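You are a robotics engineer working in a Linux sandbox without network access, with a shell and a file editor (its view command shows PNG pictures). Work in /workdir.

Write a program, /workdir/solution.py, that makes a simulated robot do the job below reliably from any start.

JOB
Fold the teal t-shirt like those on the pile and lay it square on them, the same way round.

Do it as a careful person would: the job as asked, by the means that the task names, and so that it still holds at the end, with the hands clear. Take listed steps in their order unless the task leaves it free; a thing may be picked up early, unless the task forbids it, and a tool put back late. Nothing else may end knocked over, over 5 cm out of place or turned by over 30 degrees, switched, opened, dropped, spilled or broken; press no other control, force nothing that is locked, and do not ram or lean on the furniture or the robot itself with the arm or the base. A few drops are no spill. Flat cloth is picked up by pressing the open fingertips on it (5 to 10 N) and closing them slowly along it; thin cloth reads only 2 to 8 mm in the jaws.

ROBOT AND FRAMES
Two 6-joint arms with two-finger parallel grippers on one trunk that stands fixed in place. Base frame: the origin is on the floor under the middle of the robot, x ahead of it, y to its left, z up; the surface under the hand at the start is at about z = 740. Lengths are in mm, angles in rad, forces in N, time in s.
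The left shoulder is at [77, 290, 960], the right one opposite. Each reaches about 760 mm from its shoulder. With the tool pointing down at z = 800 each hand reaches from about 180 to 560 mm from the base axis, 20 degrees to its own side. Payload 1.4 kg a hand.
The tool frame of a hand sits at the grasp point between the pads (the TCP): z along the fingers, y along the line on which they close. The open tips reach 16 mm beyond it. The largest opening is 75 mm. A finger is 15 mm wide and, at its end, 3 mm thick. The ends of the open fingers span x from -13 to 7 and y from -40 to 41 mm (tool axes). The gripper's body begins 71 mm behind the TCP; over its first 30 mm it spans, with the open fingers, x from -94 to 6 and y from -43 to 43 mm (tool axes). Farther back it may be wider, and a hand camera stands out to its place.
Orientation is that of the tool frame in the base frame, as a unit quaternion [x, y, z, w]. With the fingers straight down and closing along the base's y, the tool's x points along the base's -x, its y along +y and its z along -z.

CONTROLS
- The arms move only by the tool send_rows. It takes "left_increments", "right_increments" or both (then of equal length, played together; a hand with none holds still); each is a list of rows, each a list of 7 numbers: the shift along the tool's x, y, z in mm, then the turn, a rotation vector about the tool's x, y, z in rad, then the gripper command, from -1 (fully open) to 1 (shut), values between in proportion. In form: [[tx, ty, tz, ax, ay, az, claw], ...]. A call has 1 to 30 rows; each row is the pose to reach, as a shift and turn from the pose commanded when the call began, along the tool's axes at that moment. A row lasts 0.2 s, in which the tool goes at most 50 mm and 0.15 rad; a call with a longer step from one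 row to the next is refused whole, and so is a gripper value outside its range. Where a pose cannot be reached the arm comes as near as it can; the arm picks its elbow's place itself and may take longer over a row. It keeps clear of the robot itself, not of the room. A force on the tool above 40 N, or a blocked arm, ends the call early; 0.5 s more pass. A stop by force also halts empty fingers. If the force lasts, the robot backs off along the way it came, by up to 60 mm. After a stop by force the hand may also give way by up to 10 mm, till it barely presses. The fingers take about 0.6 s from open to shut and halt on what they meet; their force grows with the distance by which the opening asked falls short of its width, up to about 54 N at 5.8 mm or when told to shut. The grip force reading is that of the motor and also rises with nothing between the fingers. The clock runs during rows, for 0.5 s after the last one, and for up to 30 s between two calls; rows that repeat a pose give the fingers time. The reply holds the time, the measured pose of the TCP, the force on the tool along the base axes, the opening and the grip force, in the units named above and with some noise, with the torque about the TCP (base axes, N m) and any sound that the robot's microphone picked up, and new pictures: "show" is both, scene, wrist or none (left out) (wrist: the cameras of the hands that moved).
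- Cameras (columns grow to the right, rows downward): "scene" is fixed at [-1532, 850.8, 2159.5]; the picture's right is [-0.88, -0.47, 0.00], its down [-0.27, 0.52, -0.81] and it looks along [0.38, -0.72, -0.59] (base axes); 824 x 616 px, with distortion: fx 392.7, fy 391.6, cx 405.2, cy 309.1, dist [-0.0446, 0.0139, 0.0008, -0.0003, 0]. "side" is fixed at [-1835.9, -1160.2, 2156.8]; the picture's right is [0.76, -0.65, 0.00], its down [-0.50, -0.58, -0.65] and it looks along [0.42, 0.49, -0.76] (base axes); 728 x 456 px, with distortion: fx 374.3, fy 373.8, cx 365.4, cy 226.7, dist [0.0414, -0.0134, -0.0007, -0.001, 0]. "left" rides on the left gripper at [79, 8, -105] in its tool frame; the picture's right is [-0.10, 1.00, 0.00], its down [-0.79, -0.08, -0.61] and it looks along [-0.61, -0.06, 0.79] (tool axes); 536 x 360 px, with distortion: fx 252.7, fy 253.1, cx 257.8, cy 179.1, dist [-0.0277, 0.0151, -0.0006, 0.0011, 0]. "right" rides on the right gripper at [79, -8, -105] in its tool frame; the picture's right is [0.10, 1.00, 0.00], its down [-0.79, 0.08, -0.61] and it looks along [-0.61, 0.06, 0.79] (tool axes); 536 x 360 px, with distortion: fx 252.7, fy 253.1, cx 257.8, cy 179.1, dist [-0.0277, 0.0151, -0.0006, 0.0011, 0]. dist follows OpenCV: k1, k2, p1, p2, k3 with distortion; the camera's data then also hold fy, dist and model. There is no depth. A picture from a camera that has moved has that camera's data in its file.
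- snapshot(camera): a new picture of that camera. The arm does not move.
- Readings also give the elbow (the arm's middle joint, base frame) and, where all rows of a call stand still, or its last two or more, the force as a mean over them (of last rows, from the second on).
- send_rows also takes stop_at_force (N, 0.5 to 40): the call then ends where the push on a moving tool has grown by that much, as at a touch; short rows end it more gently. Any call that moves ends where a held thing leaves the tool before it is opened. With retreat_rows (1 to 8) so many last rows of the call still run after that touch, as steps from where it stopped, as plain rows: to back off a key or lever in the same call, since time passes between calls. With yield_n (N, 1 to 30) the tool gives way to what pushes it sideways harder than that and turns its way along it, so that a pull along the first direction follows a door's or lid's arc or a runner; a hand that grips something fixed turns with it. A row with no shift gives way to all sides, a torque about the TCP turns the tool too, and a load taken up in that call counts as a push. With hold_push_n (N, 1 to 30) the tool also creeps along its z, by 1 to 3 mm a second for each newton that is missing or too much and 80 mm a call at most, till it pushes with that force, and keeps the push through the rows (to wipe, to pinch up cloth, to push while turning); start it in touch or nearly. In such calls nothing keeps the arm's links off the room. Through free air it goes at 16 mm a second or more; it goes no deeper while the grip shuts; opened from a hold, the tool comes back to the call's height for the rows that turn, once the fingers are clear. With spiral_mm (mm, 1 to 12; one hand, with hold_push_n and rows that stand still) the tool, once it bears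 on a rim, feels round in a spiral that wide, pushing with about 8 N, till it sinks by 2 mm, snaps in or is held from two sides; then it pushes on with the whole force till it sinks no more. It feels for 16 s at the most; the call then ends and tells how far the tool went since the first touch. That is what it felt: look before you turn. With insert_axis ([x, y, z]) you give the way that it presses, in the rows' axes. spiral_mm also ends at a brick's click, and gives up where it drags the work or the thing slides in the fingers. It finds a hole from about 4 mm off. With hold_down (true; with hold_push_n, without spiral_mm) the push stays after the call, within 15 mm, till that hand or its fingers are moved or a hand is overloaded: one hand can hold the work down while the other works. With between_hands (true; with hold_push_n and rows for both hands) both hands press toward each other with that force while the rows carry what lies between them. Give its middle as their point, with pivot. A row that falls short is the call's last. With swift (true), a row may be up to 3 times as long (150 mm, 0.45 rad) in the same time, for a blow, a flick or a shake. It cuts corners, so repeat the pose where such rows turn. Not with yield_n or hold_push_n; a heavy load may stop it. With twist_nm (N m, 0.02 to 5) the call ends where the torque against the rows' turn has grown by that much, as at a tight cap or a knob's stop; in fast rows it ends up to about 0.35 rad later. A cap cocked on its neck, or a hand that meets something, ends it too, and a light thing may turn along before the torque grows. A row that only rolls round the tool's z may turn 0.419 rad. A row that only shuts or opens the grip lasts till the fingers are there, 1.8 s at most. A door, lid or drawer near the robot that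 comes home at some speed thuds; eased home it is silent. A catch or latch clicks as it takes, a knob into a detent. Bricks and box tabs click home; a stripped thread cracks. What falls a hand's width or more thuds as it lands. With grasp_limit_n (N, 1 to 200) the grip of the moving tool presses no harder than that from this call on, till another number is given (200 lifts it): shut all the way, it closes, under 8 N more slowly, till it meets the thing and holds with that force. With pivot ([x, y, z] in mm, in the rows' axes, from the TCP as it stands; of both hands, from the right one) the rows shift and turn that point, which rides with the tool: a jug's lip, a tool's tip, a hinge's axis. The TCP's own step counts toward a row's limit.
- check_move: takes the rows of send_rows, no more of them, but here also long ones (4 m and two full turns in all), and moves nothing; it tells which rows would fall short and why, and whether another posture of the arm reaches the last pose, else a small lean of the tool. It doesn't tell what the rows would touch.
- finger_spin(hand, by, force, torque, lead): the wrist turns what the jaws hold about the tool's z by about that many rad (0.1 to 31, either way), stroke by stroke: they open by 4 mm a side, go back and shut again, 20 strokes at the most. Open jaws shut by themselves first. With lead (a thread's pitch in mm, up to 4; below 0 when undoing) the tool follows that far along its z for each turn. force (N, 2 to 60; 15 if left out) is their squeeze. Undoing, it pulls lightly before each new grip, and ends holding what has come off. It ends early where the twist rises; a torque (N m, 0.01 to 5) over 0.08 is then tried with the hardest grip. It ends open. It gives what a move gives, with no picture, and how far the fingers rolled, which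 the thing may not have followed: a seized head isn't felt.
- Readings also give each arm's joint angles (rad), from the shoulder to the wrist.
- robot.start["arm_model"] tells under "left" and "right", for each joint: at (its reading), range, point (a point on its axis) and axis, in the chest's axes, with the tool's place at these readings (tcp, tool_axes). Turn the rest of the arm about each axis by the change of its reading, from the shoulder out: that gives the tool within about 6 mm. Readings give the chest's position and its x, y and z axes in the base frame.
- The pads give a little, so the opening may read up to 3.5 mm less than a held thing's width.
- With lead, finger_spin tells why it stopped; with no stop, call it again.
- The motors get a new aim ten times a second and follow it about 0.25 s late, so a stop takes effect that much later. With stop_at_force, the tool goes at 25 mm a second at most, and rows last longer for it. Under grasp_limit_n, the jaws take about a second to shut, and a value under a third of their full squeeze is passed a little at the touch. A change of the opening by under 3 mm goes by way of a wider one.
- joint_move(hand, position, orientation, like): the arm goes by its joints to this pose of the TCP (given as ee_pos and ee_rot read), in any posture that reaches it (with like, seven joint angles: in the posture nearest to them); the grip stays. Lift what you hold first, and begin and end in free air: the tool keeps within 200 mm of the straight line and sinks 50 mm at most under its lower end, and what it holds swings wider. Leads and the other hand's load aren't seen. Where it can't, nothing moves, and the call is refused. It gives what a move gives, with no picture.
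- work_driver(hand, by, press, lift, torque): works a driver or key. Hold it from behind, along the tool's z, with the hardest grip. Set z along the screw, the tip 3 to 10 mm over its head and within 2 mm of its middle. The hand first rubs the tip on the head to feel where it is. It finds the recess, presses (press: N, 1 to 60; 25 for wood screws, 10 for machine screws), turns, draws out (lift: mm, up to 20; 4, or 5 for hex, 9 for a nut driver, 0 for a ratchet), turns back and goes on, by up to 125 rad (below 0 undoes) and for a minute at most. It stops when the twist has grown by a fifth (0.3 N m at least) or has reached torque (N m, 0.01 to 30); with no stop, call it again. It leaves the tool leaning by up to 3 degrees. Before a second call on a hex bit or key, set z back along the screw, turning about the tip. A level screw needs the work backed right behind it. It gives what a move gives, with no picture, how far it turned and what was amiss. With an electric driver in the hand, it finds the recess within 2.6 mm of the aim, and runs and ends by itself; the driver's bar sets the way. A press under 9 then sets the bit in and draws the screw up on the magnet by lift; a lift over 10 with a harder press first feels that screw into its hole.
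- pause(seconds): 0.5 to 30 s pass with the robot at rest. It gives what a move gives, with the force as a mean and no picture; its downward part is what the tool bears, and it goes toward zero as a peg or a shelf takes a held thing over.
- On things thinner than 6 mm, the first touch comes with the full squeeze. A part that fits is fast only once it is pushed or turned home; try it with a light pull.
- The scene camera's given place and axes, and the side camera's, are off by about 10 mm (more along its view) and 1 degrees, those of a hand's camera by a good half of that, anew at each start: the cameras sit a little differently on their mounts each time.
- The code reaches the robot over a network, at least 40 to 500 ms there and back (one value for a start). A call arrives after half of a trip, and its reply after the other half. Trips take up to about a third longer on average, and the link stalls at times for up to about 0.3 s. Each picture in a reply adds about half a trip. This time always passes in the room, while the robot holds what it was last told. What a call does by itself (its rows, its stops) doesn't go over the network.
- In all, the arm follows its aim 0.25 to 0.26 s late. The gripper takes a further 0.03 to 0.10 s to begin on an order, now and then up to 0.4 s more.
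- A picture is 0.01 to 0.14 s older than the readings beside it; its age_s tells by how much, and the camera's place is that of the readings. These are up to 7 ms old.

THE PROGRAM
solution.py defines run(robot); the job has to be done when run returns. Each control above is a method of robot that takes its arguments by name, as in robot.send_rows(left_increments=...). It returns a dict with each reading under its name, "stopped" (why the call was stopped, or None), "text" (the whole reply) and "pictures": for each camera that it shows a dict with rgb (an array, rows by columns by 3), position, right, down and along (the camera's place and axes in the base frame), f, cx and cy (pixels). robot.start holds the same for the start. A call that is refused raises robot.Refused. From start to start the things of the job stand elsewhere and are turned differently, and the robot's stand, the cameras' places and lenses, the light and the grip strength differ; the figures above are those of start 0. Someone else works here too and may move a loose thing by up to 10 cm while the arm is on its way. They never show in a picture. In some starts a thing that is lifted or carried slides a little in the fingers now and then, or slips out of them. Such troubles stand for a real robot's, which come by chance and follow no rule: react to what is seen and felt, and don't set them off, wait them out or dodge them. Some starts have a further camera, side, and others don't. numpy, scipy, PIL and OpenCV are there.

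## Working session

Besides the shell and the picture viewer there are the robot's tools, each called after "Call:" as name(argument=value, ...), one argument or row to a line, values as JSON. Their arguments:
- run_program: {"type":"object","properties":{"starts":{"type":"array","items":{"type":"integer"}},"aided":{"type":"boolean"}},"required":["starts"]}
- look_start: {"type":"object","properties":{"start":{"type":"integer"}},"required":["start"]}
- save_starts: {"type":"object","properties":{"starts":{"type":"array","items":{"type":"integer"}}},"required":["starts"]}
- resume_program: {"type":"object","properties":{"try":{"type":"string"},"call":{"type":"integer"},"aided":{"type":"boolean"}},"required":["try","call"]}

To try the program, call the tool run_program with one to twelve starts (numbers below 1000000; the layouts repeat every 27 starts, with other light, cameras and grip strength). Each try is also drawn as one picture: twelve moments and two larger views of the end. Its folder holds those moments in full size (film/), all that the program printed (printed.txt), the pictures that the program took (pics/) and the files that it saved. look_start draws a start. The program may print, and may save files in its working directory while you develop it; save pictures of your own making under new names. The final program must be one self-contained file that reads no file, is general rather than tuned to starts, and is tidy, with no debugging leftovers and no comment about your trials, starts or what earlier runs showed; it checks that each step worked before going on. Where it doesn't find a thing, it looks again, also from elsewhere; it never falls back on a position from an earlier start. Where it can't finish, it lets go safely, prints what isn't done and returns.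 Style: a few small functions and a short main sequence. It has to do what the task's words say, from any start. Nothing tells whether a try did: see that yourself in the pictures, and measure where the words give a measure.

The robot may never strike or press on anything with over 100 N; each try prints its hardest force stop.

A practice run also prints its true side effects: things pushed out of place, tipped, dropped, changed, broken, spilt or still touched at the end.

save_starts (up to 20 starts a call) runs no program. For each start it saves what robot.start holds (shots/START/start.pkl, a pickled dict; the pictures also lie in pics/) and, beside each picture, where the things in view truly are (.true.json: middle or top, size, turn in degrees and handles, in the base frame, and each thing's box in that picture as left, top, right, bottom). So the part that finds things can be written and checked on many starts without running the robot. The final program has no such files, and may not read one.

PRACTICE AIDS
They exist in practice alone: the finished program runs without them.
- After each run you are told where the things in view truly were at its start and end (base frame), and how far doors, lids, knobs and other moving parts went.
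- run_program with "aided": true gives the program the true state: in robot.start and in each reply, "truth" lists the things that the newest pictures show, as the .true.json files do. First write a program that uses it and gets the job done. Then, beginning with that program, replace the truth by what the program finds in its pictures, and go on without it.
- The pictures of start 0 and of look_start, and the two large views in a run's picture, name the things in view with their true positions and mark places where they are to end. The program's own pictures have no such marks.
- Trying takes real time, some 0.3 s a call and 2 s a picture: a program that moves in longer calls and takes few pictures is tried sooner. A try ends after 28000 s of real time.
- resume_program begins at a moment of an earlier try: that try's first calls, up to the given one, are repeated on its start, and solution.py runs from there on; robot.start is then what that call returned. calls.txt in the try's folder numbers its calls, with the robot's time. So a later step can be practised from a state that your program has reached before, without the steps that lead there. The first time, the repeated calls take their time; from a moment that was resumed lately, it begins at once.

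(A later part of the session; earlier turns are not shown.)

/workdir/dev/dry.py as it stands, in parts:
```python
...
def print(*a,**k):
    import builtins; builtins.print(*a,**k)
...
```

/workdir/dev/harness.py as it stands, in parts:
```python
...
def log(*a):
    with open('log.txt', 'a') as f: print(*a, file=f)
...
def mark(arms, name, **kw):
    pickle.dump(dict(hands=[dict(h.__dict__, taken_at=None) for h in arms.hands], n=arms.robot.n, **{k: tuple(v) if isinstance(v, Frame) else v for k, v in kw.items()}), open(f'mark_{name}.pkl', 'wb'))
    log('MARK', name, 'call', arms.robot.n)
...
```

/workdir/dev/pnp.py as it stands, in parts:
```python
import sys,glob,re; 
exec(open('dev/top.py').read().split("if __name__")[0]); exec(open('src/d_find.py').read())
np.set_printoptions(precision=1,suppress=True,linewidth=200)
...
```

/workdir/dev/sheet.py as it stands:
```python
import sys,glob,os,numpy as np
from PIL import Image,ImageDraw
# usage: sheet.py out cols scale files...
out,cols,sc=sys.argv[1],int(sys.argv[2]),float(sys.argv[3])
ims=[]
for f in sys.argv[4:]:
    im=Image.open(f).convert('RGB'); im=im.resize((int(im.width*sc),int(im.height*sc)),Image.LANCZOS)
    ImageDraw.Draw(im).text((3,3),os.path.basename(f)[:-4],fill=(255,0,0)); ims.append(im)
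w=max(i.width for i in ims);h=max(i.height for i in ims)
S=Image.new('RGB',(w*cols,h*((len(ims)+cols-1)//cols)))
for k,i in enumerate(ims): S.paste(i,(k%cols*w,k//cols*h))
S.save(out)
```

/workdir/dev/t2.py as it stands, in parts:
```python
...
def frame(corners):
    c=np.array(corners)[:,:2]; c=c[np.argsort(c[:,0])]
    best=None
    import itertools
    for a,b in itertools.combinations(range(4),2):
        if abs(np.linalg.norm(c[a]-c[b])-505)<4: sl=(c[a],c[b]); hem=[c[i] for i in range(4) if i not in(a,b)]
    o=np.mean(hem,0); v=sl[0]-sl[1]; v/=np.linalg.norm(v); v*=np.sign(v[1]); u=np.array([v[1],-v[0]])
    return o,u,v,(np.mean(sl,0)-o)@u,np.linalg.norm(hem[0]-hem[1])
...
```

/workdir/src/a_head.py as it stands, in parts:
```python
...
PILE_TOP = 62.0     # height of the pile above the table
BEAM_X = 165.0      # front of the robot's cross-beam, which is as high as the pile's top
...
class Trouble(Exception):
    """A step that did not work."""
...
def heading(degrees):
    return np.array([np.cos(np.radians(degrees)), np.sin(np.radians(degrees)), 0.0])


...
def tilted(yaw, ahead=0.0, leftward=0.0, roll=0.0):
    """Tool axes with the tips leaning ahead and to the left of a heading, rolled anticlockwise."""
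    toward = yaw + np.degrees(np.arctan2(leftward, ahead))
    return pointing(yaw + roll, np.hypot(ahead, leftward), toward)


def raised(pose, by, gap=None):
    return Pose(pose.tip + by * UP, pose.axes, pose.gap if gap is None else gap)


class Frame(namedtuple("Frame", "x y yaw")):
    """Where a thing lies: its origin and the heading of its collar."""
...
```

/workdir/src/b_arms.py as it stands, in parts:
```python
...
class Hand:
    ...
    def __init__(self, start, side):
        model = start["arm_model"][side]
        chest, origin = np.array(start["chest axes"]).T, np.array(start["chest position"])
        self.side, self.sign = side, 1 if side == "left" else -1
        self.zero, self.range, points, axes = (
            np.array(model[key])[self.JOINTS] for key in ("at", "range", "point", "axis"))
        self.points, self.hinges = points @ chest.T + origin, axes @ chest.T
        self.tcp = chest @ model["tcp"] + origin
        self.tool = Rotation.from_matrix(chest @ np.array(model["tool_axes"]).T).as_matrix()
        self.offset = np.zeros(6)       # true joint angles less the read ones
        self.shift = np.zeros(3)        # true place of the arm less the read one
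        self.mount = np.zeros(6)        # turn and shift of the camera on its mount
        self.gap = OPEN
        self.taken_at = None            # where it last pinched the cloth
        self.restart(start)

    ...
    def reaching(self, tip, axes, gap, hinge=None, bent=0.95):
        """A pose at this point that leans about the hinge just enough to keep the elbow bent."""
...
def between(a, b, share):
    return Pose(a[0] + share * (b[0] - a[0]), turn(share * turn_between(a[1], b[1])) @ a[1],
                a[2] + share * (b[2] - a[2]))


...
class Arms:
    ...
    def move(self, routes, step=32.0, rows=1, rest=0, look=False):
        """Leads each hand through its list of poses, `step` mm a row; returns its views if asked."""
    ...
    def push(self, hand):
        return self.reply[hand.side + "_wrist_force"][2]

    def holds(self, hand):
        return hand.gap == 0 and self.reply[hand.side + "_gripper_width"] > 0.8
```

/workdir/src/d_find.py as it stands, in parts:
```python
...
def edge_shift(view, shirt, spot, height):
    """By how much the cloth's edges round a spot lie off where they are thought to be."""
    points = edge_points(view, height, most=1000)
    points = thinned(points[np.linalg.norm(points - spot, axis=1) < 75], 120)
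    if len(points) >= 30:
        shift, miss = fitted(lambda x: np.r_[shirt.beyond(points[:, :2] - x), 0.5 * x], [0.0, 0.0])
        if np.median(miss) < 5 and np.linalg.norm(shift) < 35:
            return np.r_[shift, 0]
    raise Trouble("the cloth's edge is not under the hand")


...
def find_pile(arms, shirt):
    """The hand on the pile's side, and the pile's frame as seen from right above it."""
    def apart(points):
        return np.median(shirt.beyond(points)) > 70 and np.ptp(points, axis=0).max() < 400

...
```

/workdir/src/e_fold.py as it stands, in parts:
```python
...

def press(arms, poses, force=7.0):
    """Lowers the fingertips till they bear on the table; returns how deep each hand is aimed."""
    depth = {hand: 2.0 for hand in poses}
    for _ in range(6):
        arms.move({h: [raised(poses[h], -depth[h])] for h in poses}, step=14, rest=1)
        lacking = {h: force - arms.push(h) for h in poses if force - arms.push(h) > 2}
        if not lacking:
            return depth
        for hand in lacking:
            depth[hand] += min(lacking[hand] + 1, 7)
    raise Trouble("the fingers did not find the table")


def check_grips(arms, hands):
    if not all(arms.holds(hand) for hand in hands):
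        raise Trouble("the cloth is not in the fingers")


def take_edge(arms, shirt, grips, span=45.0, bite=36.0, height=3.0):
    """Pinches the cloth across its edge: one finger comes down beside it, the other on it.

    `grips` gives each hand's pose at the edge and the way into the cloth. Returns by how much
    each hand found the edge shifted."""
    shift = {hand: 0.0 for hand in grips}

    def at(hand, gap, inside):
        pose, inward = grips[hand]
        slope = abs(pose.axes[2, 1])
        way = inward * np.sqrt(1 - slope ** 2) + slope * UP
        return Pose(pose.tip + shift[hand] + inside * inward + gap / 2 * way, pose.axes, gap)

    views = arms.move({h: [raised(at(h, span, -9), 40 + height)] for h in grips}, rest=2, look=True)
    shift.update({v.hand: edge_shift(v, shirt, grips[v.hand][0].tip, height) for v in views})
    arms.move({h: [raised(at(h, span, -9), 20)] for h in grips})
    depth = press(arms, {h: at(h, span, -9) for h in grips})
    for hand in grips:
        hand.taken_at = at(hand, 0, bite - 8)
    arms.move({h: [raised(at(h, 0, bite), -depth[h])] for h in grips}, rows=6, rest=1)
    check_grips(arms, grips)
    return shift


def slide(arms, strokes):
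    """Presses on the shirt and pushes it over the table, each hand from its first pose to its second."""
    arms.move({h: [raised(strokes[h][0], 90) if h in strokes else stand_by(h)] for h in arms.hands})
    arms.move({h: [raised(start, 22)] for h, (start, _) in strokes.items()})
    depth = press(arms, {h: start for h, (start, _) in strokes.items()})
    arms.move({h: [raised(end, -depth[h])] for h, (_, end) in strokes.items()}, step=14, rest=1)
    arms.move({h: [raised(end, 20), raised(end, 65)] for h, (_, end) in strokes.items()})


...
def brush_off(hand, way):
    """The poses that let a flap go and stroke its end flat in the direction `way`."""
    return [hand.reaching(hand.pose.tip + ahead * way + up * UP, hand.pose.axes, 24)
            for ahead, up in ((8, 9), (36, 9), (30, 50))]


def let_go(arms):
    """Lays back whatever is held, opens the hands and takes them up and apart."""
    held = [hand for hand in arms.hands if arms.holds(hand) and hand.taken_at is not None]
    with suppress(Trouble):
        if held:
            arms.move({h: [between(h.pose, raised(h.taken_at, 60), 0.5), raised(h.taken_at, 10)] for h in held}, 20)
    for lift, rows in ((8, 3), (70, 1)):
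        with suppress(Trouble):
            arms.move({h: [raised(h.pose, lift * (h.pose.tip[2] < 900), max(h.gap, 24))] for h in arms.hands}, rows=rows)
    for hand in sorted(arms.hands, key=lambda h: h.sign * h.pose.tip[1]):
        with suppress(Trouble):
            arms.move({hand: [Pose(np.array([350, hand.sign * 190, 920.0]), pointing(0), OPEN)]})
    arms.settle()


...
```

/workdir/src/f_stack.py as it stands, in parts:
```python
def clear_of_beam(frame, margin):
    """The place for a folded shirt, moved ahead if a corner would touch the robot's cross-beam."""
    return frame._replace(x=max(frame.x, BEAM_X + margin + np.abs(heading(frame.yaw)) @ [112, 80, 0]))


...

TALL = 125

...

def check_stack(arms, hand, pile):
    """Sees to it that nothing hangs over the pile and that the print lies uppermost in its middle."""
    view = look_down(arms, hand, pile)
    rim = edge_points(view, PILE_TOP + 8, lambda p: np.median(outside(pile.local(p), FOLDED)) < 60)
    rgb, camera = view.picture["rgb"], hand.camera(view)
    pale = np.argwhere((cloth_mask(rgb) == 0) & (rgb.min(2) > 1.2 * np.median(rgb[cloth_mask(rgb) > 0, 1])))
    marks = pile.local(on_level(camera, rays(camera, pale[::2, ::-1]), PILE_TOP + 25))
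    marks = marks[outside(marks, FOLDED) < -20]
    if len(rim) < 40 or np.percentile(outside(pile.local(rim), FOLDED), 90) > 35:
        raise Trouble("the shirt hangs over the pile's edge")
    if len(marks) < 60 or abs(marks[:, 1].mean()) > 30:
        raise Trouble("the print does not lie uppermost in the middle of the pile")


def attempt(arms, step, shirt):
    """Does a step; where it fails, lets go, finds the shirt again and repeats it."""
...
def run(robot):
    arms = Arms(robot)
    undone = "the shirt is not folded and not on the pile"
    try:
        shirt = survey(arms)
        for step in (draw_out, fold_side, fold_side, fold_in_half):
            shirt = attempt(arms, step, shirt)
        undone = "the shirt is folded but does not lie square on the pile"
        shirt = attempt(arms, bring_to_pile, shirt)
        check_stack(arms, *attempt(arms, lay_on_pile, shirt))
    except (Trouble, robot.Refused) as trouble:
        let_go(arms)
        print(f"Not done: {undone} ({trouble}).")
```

```bash
cd /workdir; cat > dev/pr.py <<'EOF'
import re,sys,glob,numpy as np
rows=[]
for r in sys.argv[1:]:
    L=open(r+'/log.txt').read().split('\n'); step=''
    for i,l in enumerate(L):
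        if l.startswith('> ') and l[2:] in('fold_side','fold_in_half','draw_out','bring_to_pile','lay_on_pile'): step=l[2:]
        if l=='> press':
            for h in 'lr':
                m=re.search(h+r' aim \[(.*?)\] err \[(.*?)\]',L[i-1])
                if not m: continue
                aim,err=[np.array(x.split(),float) for x in m.groups()]
                seq=[];j=i+1
                while L[j].startswith('['):
                    f=re.search(h+r':\[.*?\] F\[(.*?)\]',L[j]); m2=re.search(h+r' aim \[(.*?)\] err \[(.*?)\]',L[j+1])
                    a2,e2=[np.array(x.split(),float) for x in m2.groups()]
                    seq.append('%4.1fN z%+5.1f%s'%(float(f.group(1).split(',')[2]),a2[2]+e2[2]-(aim[2]-20 if step not in('draw_out','bring_to_pile') else aim[2]-22),'STOP' if 'stopped' in L[j] else '')); j+=2
                rows.append((step,h,round(aim[0]/150),err[2],f"{r[5:]:12} {step:13} {h} ({aim[0]:.0f},{aim[1]:.0f}) err {err[0]:5.1f} {err[1]:5.1f} {err[2]:5.1f} | "+' | '.join(seq)))
for r in sorted(rows): print(r[-1])
EOF
python3 dev/pr.py runs/032_*
```

```text
032_start17  bring_to_pile r (520,-1) err  -0.4   1.2   3.7 |  3.2N z +4.3 |  4.7N z +1.7 |  5.1N z +1.2
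032_start14  bring_to_pile r (530,-6) err  -5.8  -4.9  -3.8 |  2.0N z +3.6 |  3.5N z +1.6 |  4.5N z +0.7 |  6.8N z +0.4
032_start8   bring_to_pile r (535,-7) err  -5.4  -2.8  -2.7 |  3.0N z +0.6 |  3.9N z +1.0 |  5.1N z -1.3
032_start5   bring_to_pile r (536,-1) err  -4.6   0.8  -2.6 |  1.9N z +1.0 |  2.8N z -0.2 |  5.2N z -1.6
032_start6   bring_to_pile r (529,-20) err  -8.5  -1.7  -2.6 |  2.6N z -0.1 |  3.4N z -1.9 |  4.7N z -2.8 |  5.3N z -3.2
032_start19  bring_to_pile r (528,0) err  -5.2  -3.9  -2.5 |  2.5N z +4.0 |  3.2N z +2.1 |  5.4N z +1.2
032_start9   bring_to_pile r (529,-8) err  -3.6  -0.0  -1.9 |  2.4N z +2.6 |  5.6N z +0.5
032_start2   bring_to_pile r (536,-7) err  -8.0  -1.3  -0.5 |  1.4N z +2.4 |  3.7N z -0.5 |  4.3N z -1.4 |  5.3N z -1.3
032_start11  bring_to_pile r (529,-1) err  -6.9  -1.8   0.6 |  2.8N z +2.2 |  4.1N z +0.2 |  4.7N z +0.3 |  5.8N z -0.4
032_start4   bring_to_pile r (535,-8) err  -6.8  -2.5   0.9 |  1.4N z +2.5 |  3.1N z +0.7 |  4.0N z -0.1 |  6.7N z -1.9
032_start10  bring_to_pile r (526,-11) err  -3.6   0.3   2.0 |  1.2N z +2.2 |  1.5N z -0.3 |  4.7N z -1.3 |  5.5N z -2.9
032_start5   draw_out      l (595,188) err  -8.6   2.0  -4.5 |  3.7N z +5.6 |  5.1N z +5.9 |  4.4N z +6.1 |  6.9N z +6.4
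032_start8   draw_out      l (566,162) err  -9.3   2.9  -4.2 |  6.3N z +3.3 |  6.3N z +3.3
032_start4   draw_out      l (581,150) err  -6.5   2.3  -3.3 |  3.8N z +4.4 |  3.5N z +4.2 |  5.8N z +3.4
032_start14  draw_out      l (580,175) err  -5.4  -1.5  -2.7 |  4.0N z +6.5 |  4.8N z +6.5 |  6.3N z +5.6
032_start2   draw_out      l (576,126) err  -8.1   0.0  -2.3 |  2.5N z +4.9 |  4.9N z +5.0 |  6.1N z +4.8 |  5.1N z +4.0
032_start11  draw_out      l (579,195) err  -3.8   1.0  -1.3 |  8.6N z +2.8 |  7.6N z +2.8 |  7.6N z +2.8
032_start6   draw_out      l (550,191) err  -7.7   2.9  -1.1 |  6.8N z +2.2 |  7.6N z +2.2 |  6.9N z +2.2
032_start10  draw_out      l (576,218) err  -7.8   0.8  -0.7 |  5.8N z +0.2 |  6.3N z +0.2 |  6.3N z +0.2 |  6.1N z +0.2
032_start10  draw_out      r (583,-32) err  -5.9  -3.6  -5.2 |  4.0N z +7.3 |  3.9N z +6.2 |  4.4N z +6.1 |  5.3N z +6.3
032_start6   draw_out      r (563,-58) err  -8.9  -1.0  -5.0 |  3.0N z +6.1 |  4.2N z +4.9 |  5.0N z +5.8
032_start2   draw_out      r (550,-123) err  -6.6  -3.6  -3.6 |  4.2N z +3.9 |  3.5N z +3.6 |  4.7N z +3.6 |  7.0N z +3.7
032_start4   draw_out      r (566,-99) err  -6.0  -2.0  -3.5 |  3.6N z +5.9 |  3.6N z +5.9 |  5.8N z +5.1
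032_start5   draw_out      r (590,-62) err  -6.8  -1.5  -2.8 |  4.5N z +4.7 |  2.9N z +5.5 |  6.2N z +4.5 |  6.6N z +4.1
032_start14  draw_out      r (564,-75) err  -8.7  -2.9  -2.4 |  3.3N z +7.3 |  4.9N z +7.4 |  6.1N z +7.8
032_start8   draw_out      r (574,-87) err  -3.9  -1.2  -2.2 |  3.4N z +5.3 |  5.2N z +4.5
032_start11  draw_out      r (570,-55) err  -4.0  -0.4  -2.1 |  3.9N z +7.6 |  3.9N z +6.4 |  5.8N z +6.6
032_start10  fold_in_half  l (244,39) err  -8.3  10.9  -7.2 |  9.5N z +3.0
032_start5   fold_in_half  l (253,59) err  -9.1   9.3  -6.6 | 10.4N z +3.2
032_start9   fold_in_half  l (245,47) err  -9.8   9.9  -6.2 | 12.9N z +4.7
032_start19  fold_in_half  l (238,49) err  -8.1  10.4  -6.0 | 13.7N z +5.5
032_start2   fold_in_half  l (248,54) err  -7.9   9.3  -5.9 | 15.0N z +5.8
032_start11  fold_in_half  l (247,44) err  -8.2   8.8  -5.5 | 11.6N z +3.3
032_start4   fold_in_half  l (253,50) err  -6.4   7.2  -5.5 | 11.1N z +3.9
032_start8   fold_in_half  l (246,53) err -11.0   9.1  -5.5 | 12.4N z +3.6
032_start17  fold_in_half  l (239,57) err  -9.5   8.4  -5.4 | 14.8N z +4.8
032_start10  fold_in_half  l (247,47) err  -7.6   8.7  -5.2 | 10.5N z +2.7
032_start11  fold_in_half  l (247,52) err  -9.4   9.5  -5.1 |  5.3N z +5.0STOP
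032_start14  fold_in_half  l (246,54) err  -6.7   4.7  -4.2 | 12.2N z +5.5
032_start6   fold_in_half  l (248,49) err -10.5   9.2  -4.0 | 11.9N z +4.6
032_start8   fold_in_half  r (242,-71) err  -8.3  -9.9  -7.2 | 14.3N z +3.2
032_start10  fold_in_half  r (242,-77) err  -7.7  -7.5  -6.7 | 19.6N z +1.8
032_start11  fold_in_half  r (244,-74) err  -8.8 -10.0  -6.6 | 19.8N z +1.8
032_start10  fold_in_half  r (240,-79) err -10.0 -11.7  -6.3 | 20.0N z +1.6
032_start2   fold_in_half  r (242,-63) err  -9.4 -12.0  -6.3 | 11.6N z +3.9
032_start14  fold_in_half  r (242,-62) err  -5.4  -6.8  -6.0 | 12.0N z +4.0
032_start11  fold_in_half  r (243,-72) err  -9.9 -10.8  -5.9 |  6.6N z +2.3STOP
032_start9   fold_in_half  r (239,-77) err  -9.5  -8.5  -5.6 | 14.8N z +4.3
032_start6   fold_in_half  r (243,-75) err -10.9 -10.8  -5.4 | 11.0N z +2.6
032_start4   fold_in_half  r (246,-71) err  -9.6  -8.2  -5.0 | 10.9N z +2.1
032_start5   fold_in_half  r (238,-65) err -10.3 -11.8  -5.0 | 12.5N z +3.0
032_start19  fold_in_half  r (244,-75) err  -7.5  -9.6  -4.3 | 14.9N z +2.1
032_start17  fold_in_half  r (231,-55) err  -5.7  -8.7  -2.4 | 13.9N z +6.1
032_start1   fold_side     l (288,-105) err  -3.6  12.0  -7.9 |  6.2N z +5.7
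032_start19  fold_side     l (285,-92) err  -4.1   6.1  -2.3 |  7.8N z +1.5
032_start14  fold_side     l (274,-83) err   1.9   0.6  -0.8 |  5.3N z +4.9
032_start17  fold_side     l (256,-109) err  -0.7   0.7  -0.7 |  4.2N z +5.0 |  5.7N z +4.7
032_start10  fold_side     l (271,-86) err  -2.5   3.4  -0.4 |  6.2N z +1.2
032_start6   fold_side     l (274,-115) err  -0.7  -1.5   0.1 |  4.7N z +7.0 |  6.3N z +7.0
032_start2   fold_side     l (272,-118) err  -0.8   2.2   0.2 |  7.6N z +8.7
032_start11  fold_side     l (269,-73) err   0.8   2.0   0.4 |  4.7N z +1.7 |  4.7N z +1.6 |  5.6N z +0.8
032_start8   fold_side     l (267,-132) err  -4.2   2.8   0.6 |  4.7N z +6.7 |  5.8N z +5.6
032_start4   fold_side     l (267,-105) err  -1.1  -0.4   1.0 |  4.6N z +5.9 |  5.9N z +5.9
032_start9   fold_side     l (273,-50) err  -3.6   1.1   1.2 |  3.0N z +2.3 |  4.6N z +2.4 |  7.2N z +2.3
032_start1   fold_side     l (280,-119) err  -1.2   4.5   1.9 |  8.6N z +6.0
032_start5   fold_side     l (273,-85) err  -1.4   1.0   3.8 |  3.4N z +4.7 |  4.9N z +4.9 |  6.9N z +4.3
032_start17  fold_side     l (506,214) err -16.3   0.4 -13.4 |  3.6N z -0.3 |  4.7N z -0.3 |  5.8N z -1.3
032_start19  fold_side     l (511,215) err -15.2   1.6 -11.5 |  2.9N z -2.4 |  4.7N z -2.5 |  5.9N z -2.8
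032_start10  fold_side     l (520,207) err -11.0   1.9  -8.5 |  0.8N z -0.4 |  5.8N z -2.8
032_start9   fold_side     l (527,217) err -18.0   3.1 -15.6 |  5.6N z +1.1
032_start2   fold_side     l (561,195) err -13.5   1.0 -13.6 |  4.1N z -0.8 |  5.8N z -1.3
032_start8   fold_side     l (533,216) err -14.2   0.8 -12.8 |  0.2N z +0.2 |  4.9N z -0.6 |  8.8N z -1.0
032_start1   fold_side     l (531,219) err -11.1   2.0 -11.9 |  4.1N z -0.2 |  6.0N z -0.2
032_start11  fold_side     l (527,214) err -15.5   1.3 -11.3 |  1.2N z -0.9 |  5.9N z -2.5
032_start6   fold_side     l (542,212) err -12.3   4.9 -10.3 |  4.5N z -0.2 |  5.1N z -0.7
032_start14  fold_side     l (531,214) err -11.4   0.1 -10.2 |  5.3N z +0.6
032_start4   fold_side     l (544,213) err  -5.4  -0.7   0.7 |  4.1N z -0.7 |  5.6N z -0.7
032_start5   fold_side     l (545,213) err  -3.4  -0.2   2.6 |  3.3N z +1.1 |  7.6N z +1.1
032_start17  fold_side     r (222,100) err  -3.7  -0.3  -0.2 |  4.6N z +6.5 |  4.6N z +6.3 |  5.9N z +6.3
032_start19  fold_side     r (226,96) err  -3.3  -2.0  -5.7 |  4.9N z +4.2 |  3.7N z +3.7 |  5.5N z +3.6
032_start10  fold_side     r (236,101) err  -4.5  -5.6  -2.4 |  4.2N z +3.8 |  4.8N z +2.9 |  5.9N z +3.0
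032_start8   fold_side     r (245,117) err  -1.5  -1.7  -1.1 |  3.6N z +4.0 |  4.6N z +4.2 |  4.6N z +3.4 |  6.1N z +3.4
032_start11  fold_side     r (242,102) err  -3.8  -4.7  -0.7 |  4.1N z +6.1 |  5.1N z +5.3
032_start6   fold_side     r (256,119) err   0.0   1.2  -0.4 |  5.1N z +6.2
032_start2   fold_side     r (268,109) err  -1.0  -0.6   0.1 |  2.8N z +2.7 |  3.8N z +2.8 |  6.4N z +2.6
032_start5   fold_side     r (245,104) err  -6.3  -2.2   0.9 |  3.9N z +4.6 |  5.0N z +4.0
032_start9   fold_side     r (242,109) err  -1.3  -1.7   2.1 |  4.9N z +5.3 |  4.4N z +5.4 |  5.9N z +4.7
032_start1   fold_side     r (249,111) err   1.9   1.2   3.8 |  4.9N z +4.7 |  6.3N z +4.5
032_start14  fold_side     r (249,109) err  -5.2  -1.0   4.1 |  3.7N z +5.2 |  5.8N z +5.1
032_start4   fold_side     r (255,112) err   0.4   4.9   9.0 |  4.6N z +3.5 |  4.5N z +3.1 |  4.8N z +2.9 |  5.3N z +2.3
032_start2   fold_side     r (550,-228) err -17.2  -3.0 -18.6 |  2.1N z -0.8 |  5.6N z -1.8
032_start10  fold_side     r (566,-147) err -12.2  -2.5 -14.8 |  3.4N z +0.8 |  6.4N z +0.3
032_start17  fold_side     r (550,-178) err -10.9  -5.3 -14.3 |  4.6N z +1.9 |  5.9N z +0.9
032_start1   fold_side     r (571,-193) err -11.6  -1.5 -11.8 |  4.1N z +1.5 |  6.4N z +1.5
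032_start19  fold_side     r (598,-76) err  -9.4  -6.0 -11.8 |  4.1N z +4.0 |  7.0N z +4.0
032_start6   fold_side     r (569,-179) err -12.3  -0.2  -8.5 |  2.2N z -0.2 |  6.6N z -0.2
032_start9   fold_side     r (564,-146) err  -6.1  -3.5  -6.1 |  1.8N z +0.9 |  4.6N z -0.9 |  6.5N z -0.9
032_start14  fold_side     r (558,-185) err  -9.9  -5.4  -5.2 |  4.3N z +1.2 |  5.8N z +1.2
032_start5   fold_side     r (560,-172) err  -5.2  -0.2   0.1 |  1.5N z -1.2 |  4.7N z -2.9 |  6.0N z -2.9
032_start8   fold_side     r (559,-201) err  -4.6  -2.7   0.8 |  1.1N z -0.2 |  4.9N z -1.7 |  7.3N z -1.7
032_start11  fold_side     r (560,-166) err  -3.6  -1.5   0.9 |  4.6N z +0.4 |  5.3N z +0.4
032_start4   fold_side     r (550,-209) err  -3.2  -1.0   2.9 |  2.9N z -0.5 |  6.2N z -0.5
032_start2   lay_on_pile   r (364,-159) err -10.3  -3.9  -4.2 |  7.2N z +1.5
032_start11  lay_on_pile   r (358,-93) err  -9.2  -6.4  -3.5 |  7.4N z +2.6
032_start4   lay_on_pile   r (322,-51) err  -7.6  -6.8  -2.2 |  5.9N z +2.8
032_start19  lay_on_pile   r (348,-7) err  -6.4  -4.7  -2.1 |  6.9N z +3.8
032_start8   lay_on_pile   r (368,-108) err  -6.7  -6.9  -1.6 |  5.3N z +2.0
032_start17  lay_on_pile   r (292,-100) err  -9.0  -8.5   0.9 |  9.0N z +3.4
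032_start6   lay_on_pile   r (452,-122) err  -4.7  -2.4  -4.9 |  2.9N z +1.9 |  3.7N z +1.1 |  7.3N z -0.2
032_start14  lay_on_pile   r (383,-91) err  -7.7  -8.1  -3.4 |  6.0N z +2.9
032_start9   lay_on_pile   r (439,-26) err  -4.0  -1.5   0.7 |  4.6N z +4.7 |  4.2N z +4.7 |  6.9N z +2.9
032_start10  lay_on_pile   r (456,-83) err  -8.0  -0.0   1.3 |  4.7N z +4.3 |  5.1N z +3.4
032_start5   lay_on_pile   r (511,-132) err  -2.8  -2.1   1.8 |  3.7N z +1.8 |  5.0N z +1.8
```

```bash
cd /workdir; f=""; for k in 4 5 10 17 6 8 11 9; do f="$f $(ls runs/032_start$k/v*find_pile_r.png | tail -1) $(ls runs/032_start$k/v*take_edge_r.png | tail -1) $(ls runs/032_start$k/s*carry.png | tail -1) $(ls runs/032_start$k/s*end.png | head -1)"; done; python3 dev/sheet.py dev/s.png 4 0.72 $f; for k in 4 5 10 17 6 8 11 9 2 14 19; do echo -n "$k: "; sed -n '/> lay_on_pile/,/< lay_on_pile/p' runs/032_start$k/log.txt | grep -o " w[0-9.]*\|< take_edge.*\|< press.*" | tr '\n' ' '; echo; done
```

```text
4:  w75.3  w74.9  w75.3  w74.9  w65.2  w65.2  w65.2  w65.2 < press {'r': 2.0}  w7.0 < take_edge {'r': '[ 0.2 -1.1  0. ]'}  w6.7  w6.7  w29.9  w29.9 
5:  w74.8  w75.2  w74.8  w75.2  w65.6  w65.6  w65.6  w65.6  w65.6 < press {'r': 6.3}  w7.7 < take_edge {'r': '[-1.1 -3.2  0. ]'}  w7.6  w7.9  w29.6  w29.6 
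10:  w74.7  w74.6  w74.7  w74.6  w65.1  w65.1  w65.1  w65.1  w65.1 < press {'r': 5.3}  w7.8 < take_edge {'r': '[-1.1 -4.4  0. ]'}  w7.6  w7.6  w29.4  w29.4 
17:  w74.8  w74.8  w74.8  w74.8  w64.9  w64.9  w64.9  w64.9 < press {'r': 2.0}  w8.6 < take_edge {'r': '[ 1.2 -3.9  0. ]'}  w8.4  w8.2  w29.4  w29.4 
6:  w74.6  w74.7  w74.6  w74.7  w65.0  w65.0  w65.0  w65.0  w65.0  w65.1 < press {'r': 11.4}  w7.9 < take_edge {'r': '[-0.2 -0.6  0. ]'}  w7.9  w7.8  w30.4  w30.4 
8:  w74.7  w74.8  w74.7  w74.8  w64.9  w64.9  w64.9  w64.9 < press {'r': 2.0}  w9.0 < take_edge {'r': '[-0.2 -1.1  0. ]'}  w8.9  w8.7  w30.1  w30.1 
11:  w74.7  w74.6  w74.7  w74.6  w65.6  w65.6  w65.6  w65.6 < press {'r': 2.0}  w8.4 < take_edge {'r': '[ 0.1 -2.   0. ]'}  w8.1  w8.0  w30.5  w30.5 
9:  w74.5  w74.9  w74.5  w74.9  w64.9  w64.9  w64.9  w64.9  w64.9  w64.9 < press {'r': 9.2}  w9.0 < take_edge {'r': '[ 0.  -2.5  0. ]'}  w9.0  w8.4  w29.6  w29.6 
2:  w75.1  w74.2  w75.1  w74.2  w64.7  w64.7  w64.7  w64.7 < press {'r': 2.0}  w8.7 < take_edge {'r': '[ 0.1 -0.3  0. ]'}  w8.4  w8.1  w30.1  w30.1 
14:  w74.7  w75.0  w74.7  w75.0  w65.8  w65.8  w65.8  w65.8 < press {'r': 2.0}  w7.7 < take_edge {'r': '[-0.  -5.8  0. ]'}  w7.4  w7.3  w29.5  w29.5 
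19:  w75.2  w75.0  w75.2  w75.0  w65.0  w65.0  w65.0  w65.0 < press {'r': 2.0}  w7.9 < take_edge {'r': '[-0.4 -2.5  0. ]'}  w7.7  w7.7  w29.2  w29.2 
```

View /workdir/dev/s.png

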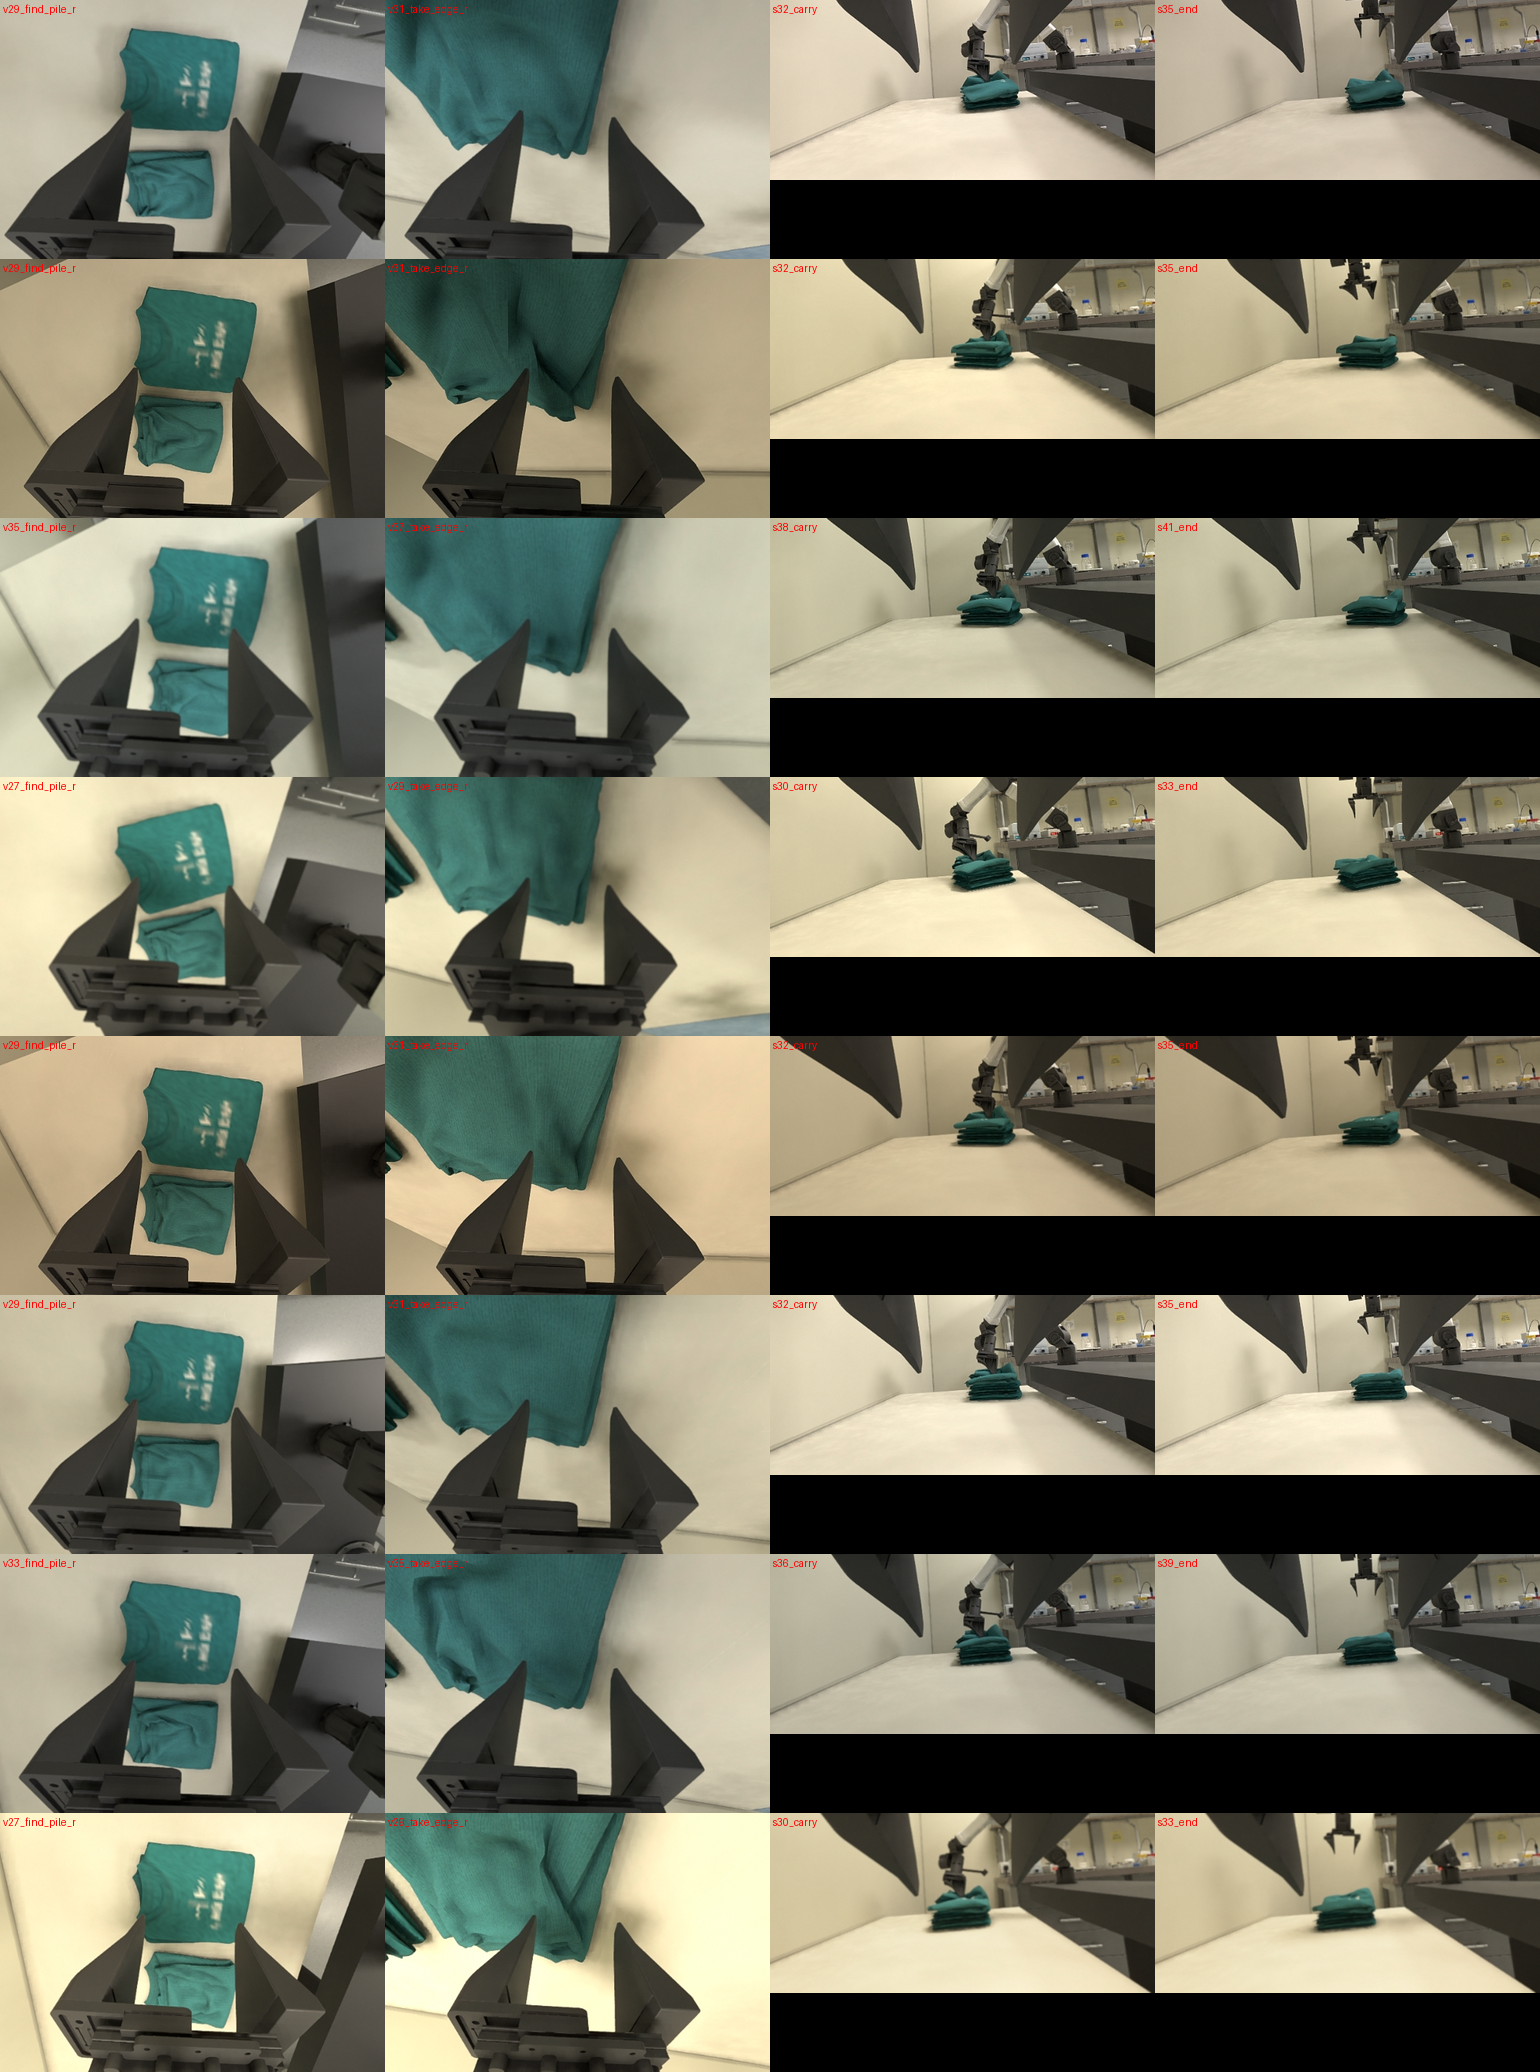

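```bash
cd /workdir; sed -n '/SMOOTH/,$p' runs/032_start19/log.txt | cut -c1-420 | head -12; for k in 8 6 5; do sed -n '/SMOOTH/,$p' runs/032_start$k/log.txt | cut -c1-300 | head -5; done; tail -5 runs/032_start19/calls.txt | cut -c1-300; grep -h "POSTURE" runs/032_*/log.txt | cut -c1-250 | head
```

```text
SMOOTH stroke
[77] send_rows t=180.5 real 4 r:[221.4, -307.1, 927.1] F[1.2, -0.9, 1.4] w0.0
       check_stack r aim [ 225.6 -304.4  912. ] err [-2.8 -0.8 -0.5]
[78] send_rows t=181.9 real 3 r:[220.8, -310.5, 886.1] F[1.1, 1.4, 1.5] w0.0 right hand out of reach, approached as far as the arm can: row 4 (row 4: the arm would meet the robot's body; short by 9.0 mm and 0.0 rad)
       check_stack r aim [ 222.4 -308.8  870.5] err [0. 0. 0.]
> let_go
[79] send_rows t=183.1 real 2 l:[391.0, 254.2, 912.5] F[-0.5, 0.4, -1.5] w75.2 r:[217.7, -310.1, 890.0] F[-0.5, 0.6, -1.3] w24.2
       let_go l aim [400. 230. 908.] err [ 0.2  2.7 -1.5] r aim [ 222.4 -308.8  878.5] err [-3.8  0.4 -4.4]
[80] send_rows t=184.3 real 1 l:[390.9, 254.0, 913.0] F[0.1, 0.1, -1.7] w75.2 r:[221.8, -312.5, 959.2] F[0.1, 0.1, -1.0] w24.2
       let_go l aim [400. 230. 908.] err [-0.1  2.1 -1. ] r aim [ 222.4 -308.8  948.5] err [ 0.9 -2.2 -4.9]
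[81] send_rows t=188.2 real 3 l:[353.2, 187.5, 935.4] F[-2.4, 1.3, -1.5] w75.2
       let_go l aim [350. 190. 920.] err [ 2.6 -1.8 -1.7]
SMOOTH stroke
[87] send_rows t=212.2 real 3 r:[248.1, -417.5, 928.4] F[1.8, -0.6, 0.0] w0.1
       check_stack r aim [ 251.2 -404.6  912. ] err [-4.4  0.3 -1.3]
[88] send_rows t=216.8 real 21 r:[226.4, -523.5, 917.5] F[-0.4, 0.7, -0.2] w0.1
       check_stack r aim [ 225.4 -506.7  902. ] err [ 1.8 -3.  -1.2]
SMOOTH stroke
[86] send_rows t=204.8 real 3 r:[273.2, -391.0, 931.5] F[2.4, -1.3, 0.7] w0.1
       check_stack r aim [ 275.8 -389.8  912. ] err [-4.3 -2.  -0.6]
[87] send_rows t=209.4 real 21 r:[239.6, -485.1, 920.5] F[0.0, 0.3, -1.6] w0.1
       check_stack r aim [ 232.4 -485.7  902. ] err [ 3.5 -1.1 -1.8]
SMOOTH stroke
[88] send_rows t=226.4 real 3 r:[299.5, -395.2, 928.3] F[2.3, -0.9, 0.0] w0.0
       check_stack r aim [ 312.  -372.6  912. ] err [-4.   0.3 -1.6]
[89] send_rows t=231.1 real 21 r:[249.8, -492.2, 914.9] F[0.1, -0.5, -1.0] w0.0
       check_stack r aim [ 259.7 -464.   902. ] err [ 1.4 -1.5 -1.5]
80 184.3 s send_rows
81 188.2 s send_rows
82 190.0 s send_rows
83 190.8 s joint_move
84 191.6 s joint_move
```

```bash
cd /workdir; cp -r src dev/src_032; python3 - <<'EOF'
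import re
def sub(path, old, new):
    s=open(path).read(); assert s.count(old)==1,(path,old,s.count(old)); open(path,'w').write(s.replace(old,new))
e='src/e_fold.py'
s=open(e).read()
a=s.index('def press('); b=s.index('def check_grips')
s=s[:a]+'''def press(arms, poses, force=7.0):
    """Lowers the fingertips till they bear on the table; returns how deep each hand is aimed."""
    depth = {hand: -2.0 for hand in poses}
    for slack in (2, 2, 2, 2, 2, 3, 4):
        arms.move({h: [raised(poses[h], -depth[h])] for h in poses}, step=7, rest=1)
        lacking = {h: force - arms.push(h) for h in poses if force - arms.push(h) > slack}
        if not lacking:
            return depth
        for hand in lacking:
            depth[hand] += min(1.3 * lacking[hand] + 1, 7)
    raise Trouble("the fingers did not find the table")


'''+s[b:]
a=s.index('    views = arms.move({h: [raised(at(h, span, -9), 40 + height)]'); b=s.index('def slide(')
s=s[:a]+'''    empty = list(grips)
    for _ in range(3):
        views = arms.move({h: [raised(at(h, span, -9), 40 + height)] for h in empty}, rest=2, look=True)
        shift.update({v.hand: edge_shift(v, shirt, grips[v.hand][0].tip, height) for v in views})
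        for hand in empty:
            hand.taken_from = (at(hand, 0, bite - 8), -grips[hand][1])
        with suppress(Trouble):
            arms.move({h: [raised(at(h, span, -9), 32)] for h in empty}, step=10)
            depth = press(arms, {h: at(h, span, -9) for h in empty})
            arms.move({h: [raised(at(h, 0, bite), -depth[h])] for h in empty}, rows=6, rest=1)
        empty = [hand for hand in grips if not arms.holds(hand)]
        if not empty:
            return shift
        arms.move({h: [raised(h.pose, 30, max(h.gap, 24))] for h in empty}, step=10)
    raise Trouble("the fingers do not get hold of the cloth")


'''+s[b:]
a=s.index('def let_go('); b=s.index('    for lift, rows in')
s=s[:a]+'''def let_go(arms):
    """Lays back whatever is held, opens the hands and takes them up and apart."""
    held = {hand: hand.taken_from for hand in arms.hands if arms.holds(hand) and hand.taken_from}
    with suppress(Trouble):
        if held:
            arms.move({h: [between(h.pose, raised(pose, 60), 0.5), raised(pose, 10), raised(pose, 12, 24)]
                       for h, (pose, _) in held.items()}, step=20, rows=3)
            arms.move({h: brush_off(h, outward) for h, (_, outward) in held.items()}, step=16)
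'''+s[b:]
open(e,'w').write(s)
sub('src/b_arms.py','self.taken_at = None            # where it last pinched the cloth','self.taken_from = None          # where it last pinched an edge, and the way off the cloth')
sub('src/b_arms.py','return hand.gap == 0 and self.reply[hand.side + "_gripper_width"] > 0.8','return hand.gap == 0 and 0.8 < self.reply[hand.side + "_gripper_width"] < 18')
sub('src/d_find.py','np.linalg.norm(shift) < 35','np.linalg.norm(shift) < 50')
f='src/f_stack.py'
s=open(f).read()
a=s.index('TALL = 125'); b=s.index('def check_stack')
s=s[:a]+'''def reach_over(hand, frame, along, onward, height, lean, gap=0.0):
    """A pose over a folded shirt. `onward` and `lean` count toward the hand's own side."""
    tip = frame.at(along, hand.sign * onward, height)
    tip[0] = max(tip[0], BEAM_X + 45)
    axes = tilted(frame.yaw, np.interp(tip[0], [220, 280], [-12, 10]), -hand.sign * lean)
    return hand.reaching(tip, axes, gap, heading(frame.yaw - 90), 0.8)


def lay_on_pile(arms, shirt):
    """Takes the side of the folded shirt that is farther from the pile, turns the shirt over like a
    page and draws it up onto the pile. Its other side stays down, so that no flap falls open."""
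    hand, pile = find_pile(arms, shirt)
    middle, goal, half = shirt.middle, clear_of_beam(Frame(*pile.at(3, 0)[:2], pile.yaw), 10), shirt.width / 2
    end = half - 39

    def at(frame, *place):
        return reach_over(hand, frame, 0, *place)

    arms.move({hand: [at(middle, -half, 120, -5, 65)]})
    take_edge(arms, shirt, {hand: (at(middle, -half, 0, -5), heading(middle.yaw + hand.sign * 90))}, 65, 25, 10)
    arms.move({hand: [at(middle, 28 - half, 25, -5)]}, step=20)
    check_grips(arms, [hand])
    hand.taken_from = None
    arms.move({hand: [at(middle, 50 - half, 63, 0), at(middle, 90 - half, 101, 5), at(middle, half - 50, 115, 10),
                      at(middle, half + 10, 115, 15), at(goal, -90, PILE_TOP + 63, 20), at(goal, -30, PILE_TOP + 68, 25),
                      at(goal, end - 20, PILE_TOP + 50, 25), at(goal, end, PILE_TOP + 18, 25)]}, step=22)
    arms.move({hand: [raised(hand.pose, 2, 30)]}, rows=3)
    arms.move({hand: [at(goal, end + 25, PILE_TOP + 42, 25, 30), at(goal, end + 25, PILE_TOP + 90, 20, 30)]}, step=14)
    smooth(arms, hand, goal)
    check_stack(arms, hand, pile)


def smooth(arms, hand, frame):
    """Strokes the shirt on the pile flat toward the two corners that were lifted."""
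    for inner, outer in ((45, 70), (-50, -88)):
        stroke = ((inner, 0, 85), (inner, 5, 36), (outer, 100, 26), (outer, 105, 85))
        with suppress(Trouble):
            arms.move({hand: [reach_over(hand, frame, along, onward, PILE_TOP + up, 20)
                              for along, onward, up in stroke]}, step=16)


'''+s[b:]
s=s.replace('''        shirt = attempt(arms, bring_to_pile, shirt)
        check_stack(arms, *attempt(arms, lay_on_pile, shirt))
''','''        shirt = attempt(arms, bring_to_pile, shirt)
        attempt(arms, lay_on_pile, shirt)
''')
open(f,'w').write(s)
EOF
grep -n "taken_at" src/*.py dev/harness.py; sed -i 's/taken_at=None/taken_from=None/' dev/harness.py
cat > dev/v1.py <<'EOF'
_smooth=smooth
def smooth(arms,hand,frame):
    try: check_stack(arms,hand,frame)
    except Trouble: pass
    arms.move({hand:[reach_over(hand,frame,45,0,PILE_TOP+110,20)]})
    _smooth(arms,hand,frame)
EOF
python3 dev/dry.py 2>&1 | cut -c100-330
```

```text
dev/harness.py:24:    pickle.dump(dict(hands=[dict(h.__dict__, taken_at=None) for h in arms.hands], n=arms.robot.n, **{k: tuple(v) if isinstance(v, Frame) else v for k, v in kw.items()}), open(f'mark_{name}.pkl', 'wb'))
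307,-84)+5/110 [205.  70.  -6.] [ 408. -393.   18.]  
(297,-74)+5/111 [252.  38.   2.] [ 386. -379.   20.]  
361,-147)+5/112 [187.  44.  -7.] [ 395. -470.    6.]  
545,-31)+4/343 [256.  86.   6.] [ 467. -346.  -14.]  
r(327,-53)+5/114 [195.  48.  -3.] [ 350. -377.    4.]  
(516,-118)+5/155 [214.  62.  -1.] [ 374. -410.  -26.]  
r(457,-110)+5/116 [179.  48.   3.] [ 341. -413.  -21.]  
(298,-110)+5/117 [222.  52.   3.] [ 351. -419.   18.]  
379,-100)+5/118 [191.  22.   2.] [ 323. -420.  -10.]  
435,-6)+5/119 [248. 104.  -2.] [ 458. -330.    4.]  
(468,-75)+5/1110 [204.  86.   1.] [ 337. -372.  -24.]  
(363,-80)+5/1111 [197.  87.  -2.] [ 369. -405.    1.]  
386,-84)+5/1112 [221.   1.  19.] [ 415. -407.    5.]  
(534,-140)+5/2113 [194.  24.   9.] [ 363. -415.  -32.]  
(392,-74)+5/1114 [193.  76.  -3.] [ 381. -398.   -2.]  
(301,-110)+5/1115 [208.  54.  -4.] [ 307. -431.    8.]  
458,-2)+5/1916 [262. 118.   1.] [ 391. -320.  -12.]  
r(294,-85)+5/1117 [218.  44.   3.] [ 379. -382.   24.]  
(391,-81)+5/1118 [172.  34.   1.] [ 324. -399.  -12.]  
64,1)+5/1119 [216.  52.  19.] [ 292. -314.  -13.]  
9,-130)+5/1120 [260. 145. -16.] [ 451. -431.   22.]  
543,-163)+5/1521 [232. -35.   7.] [ 449. -473.  -17.]  
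r(292,-108)+5/1122 [200.  50.  -2.] [ 418. -397.   27.]  
09,10)+5/1123 [208.  84.  12.] [ 279. -313.   -3.]  
8,-31)+5/1124 [266. 190.  -8.] [ 450. -328.   24.]  
382,-86)+5/1125 [210.  20.   0.] [ 354. -409.   -5.]  
,0)+5/1126 [267. 222. -15.] [ 380. -325.   -1.]  
```

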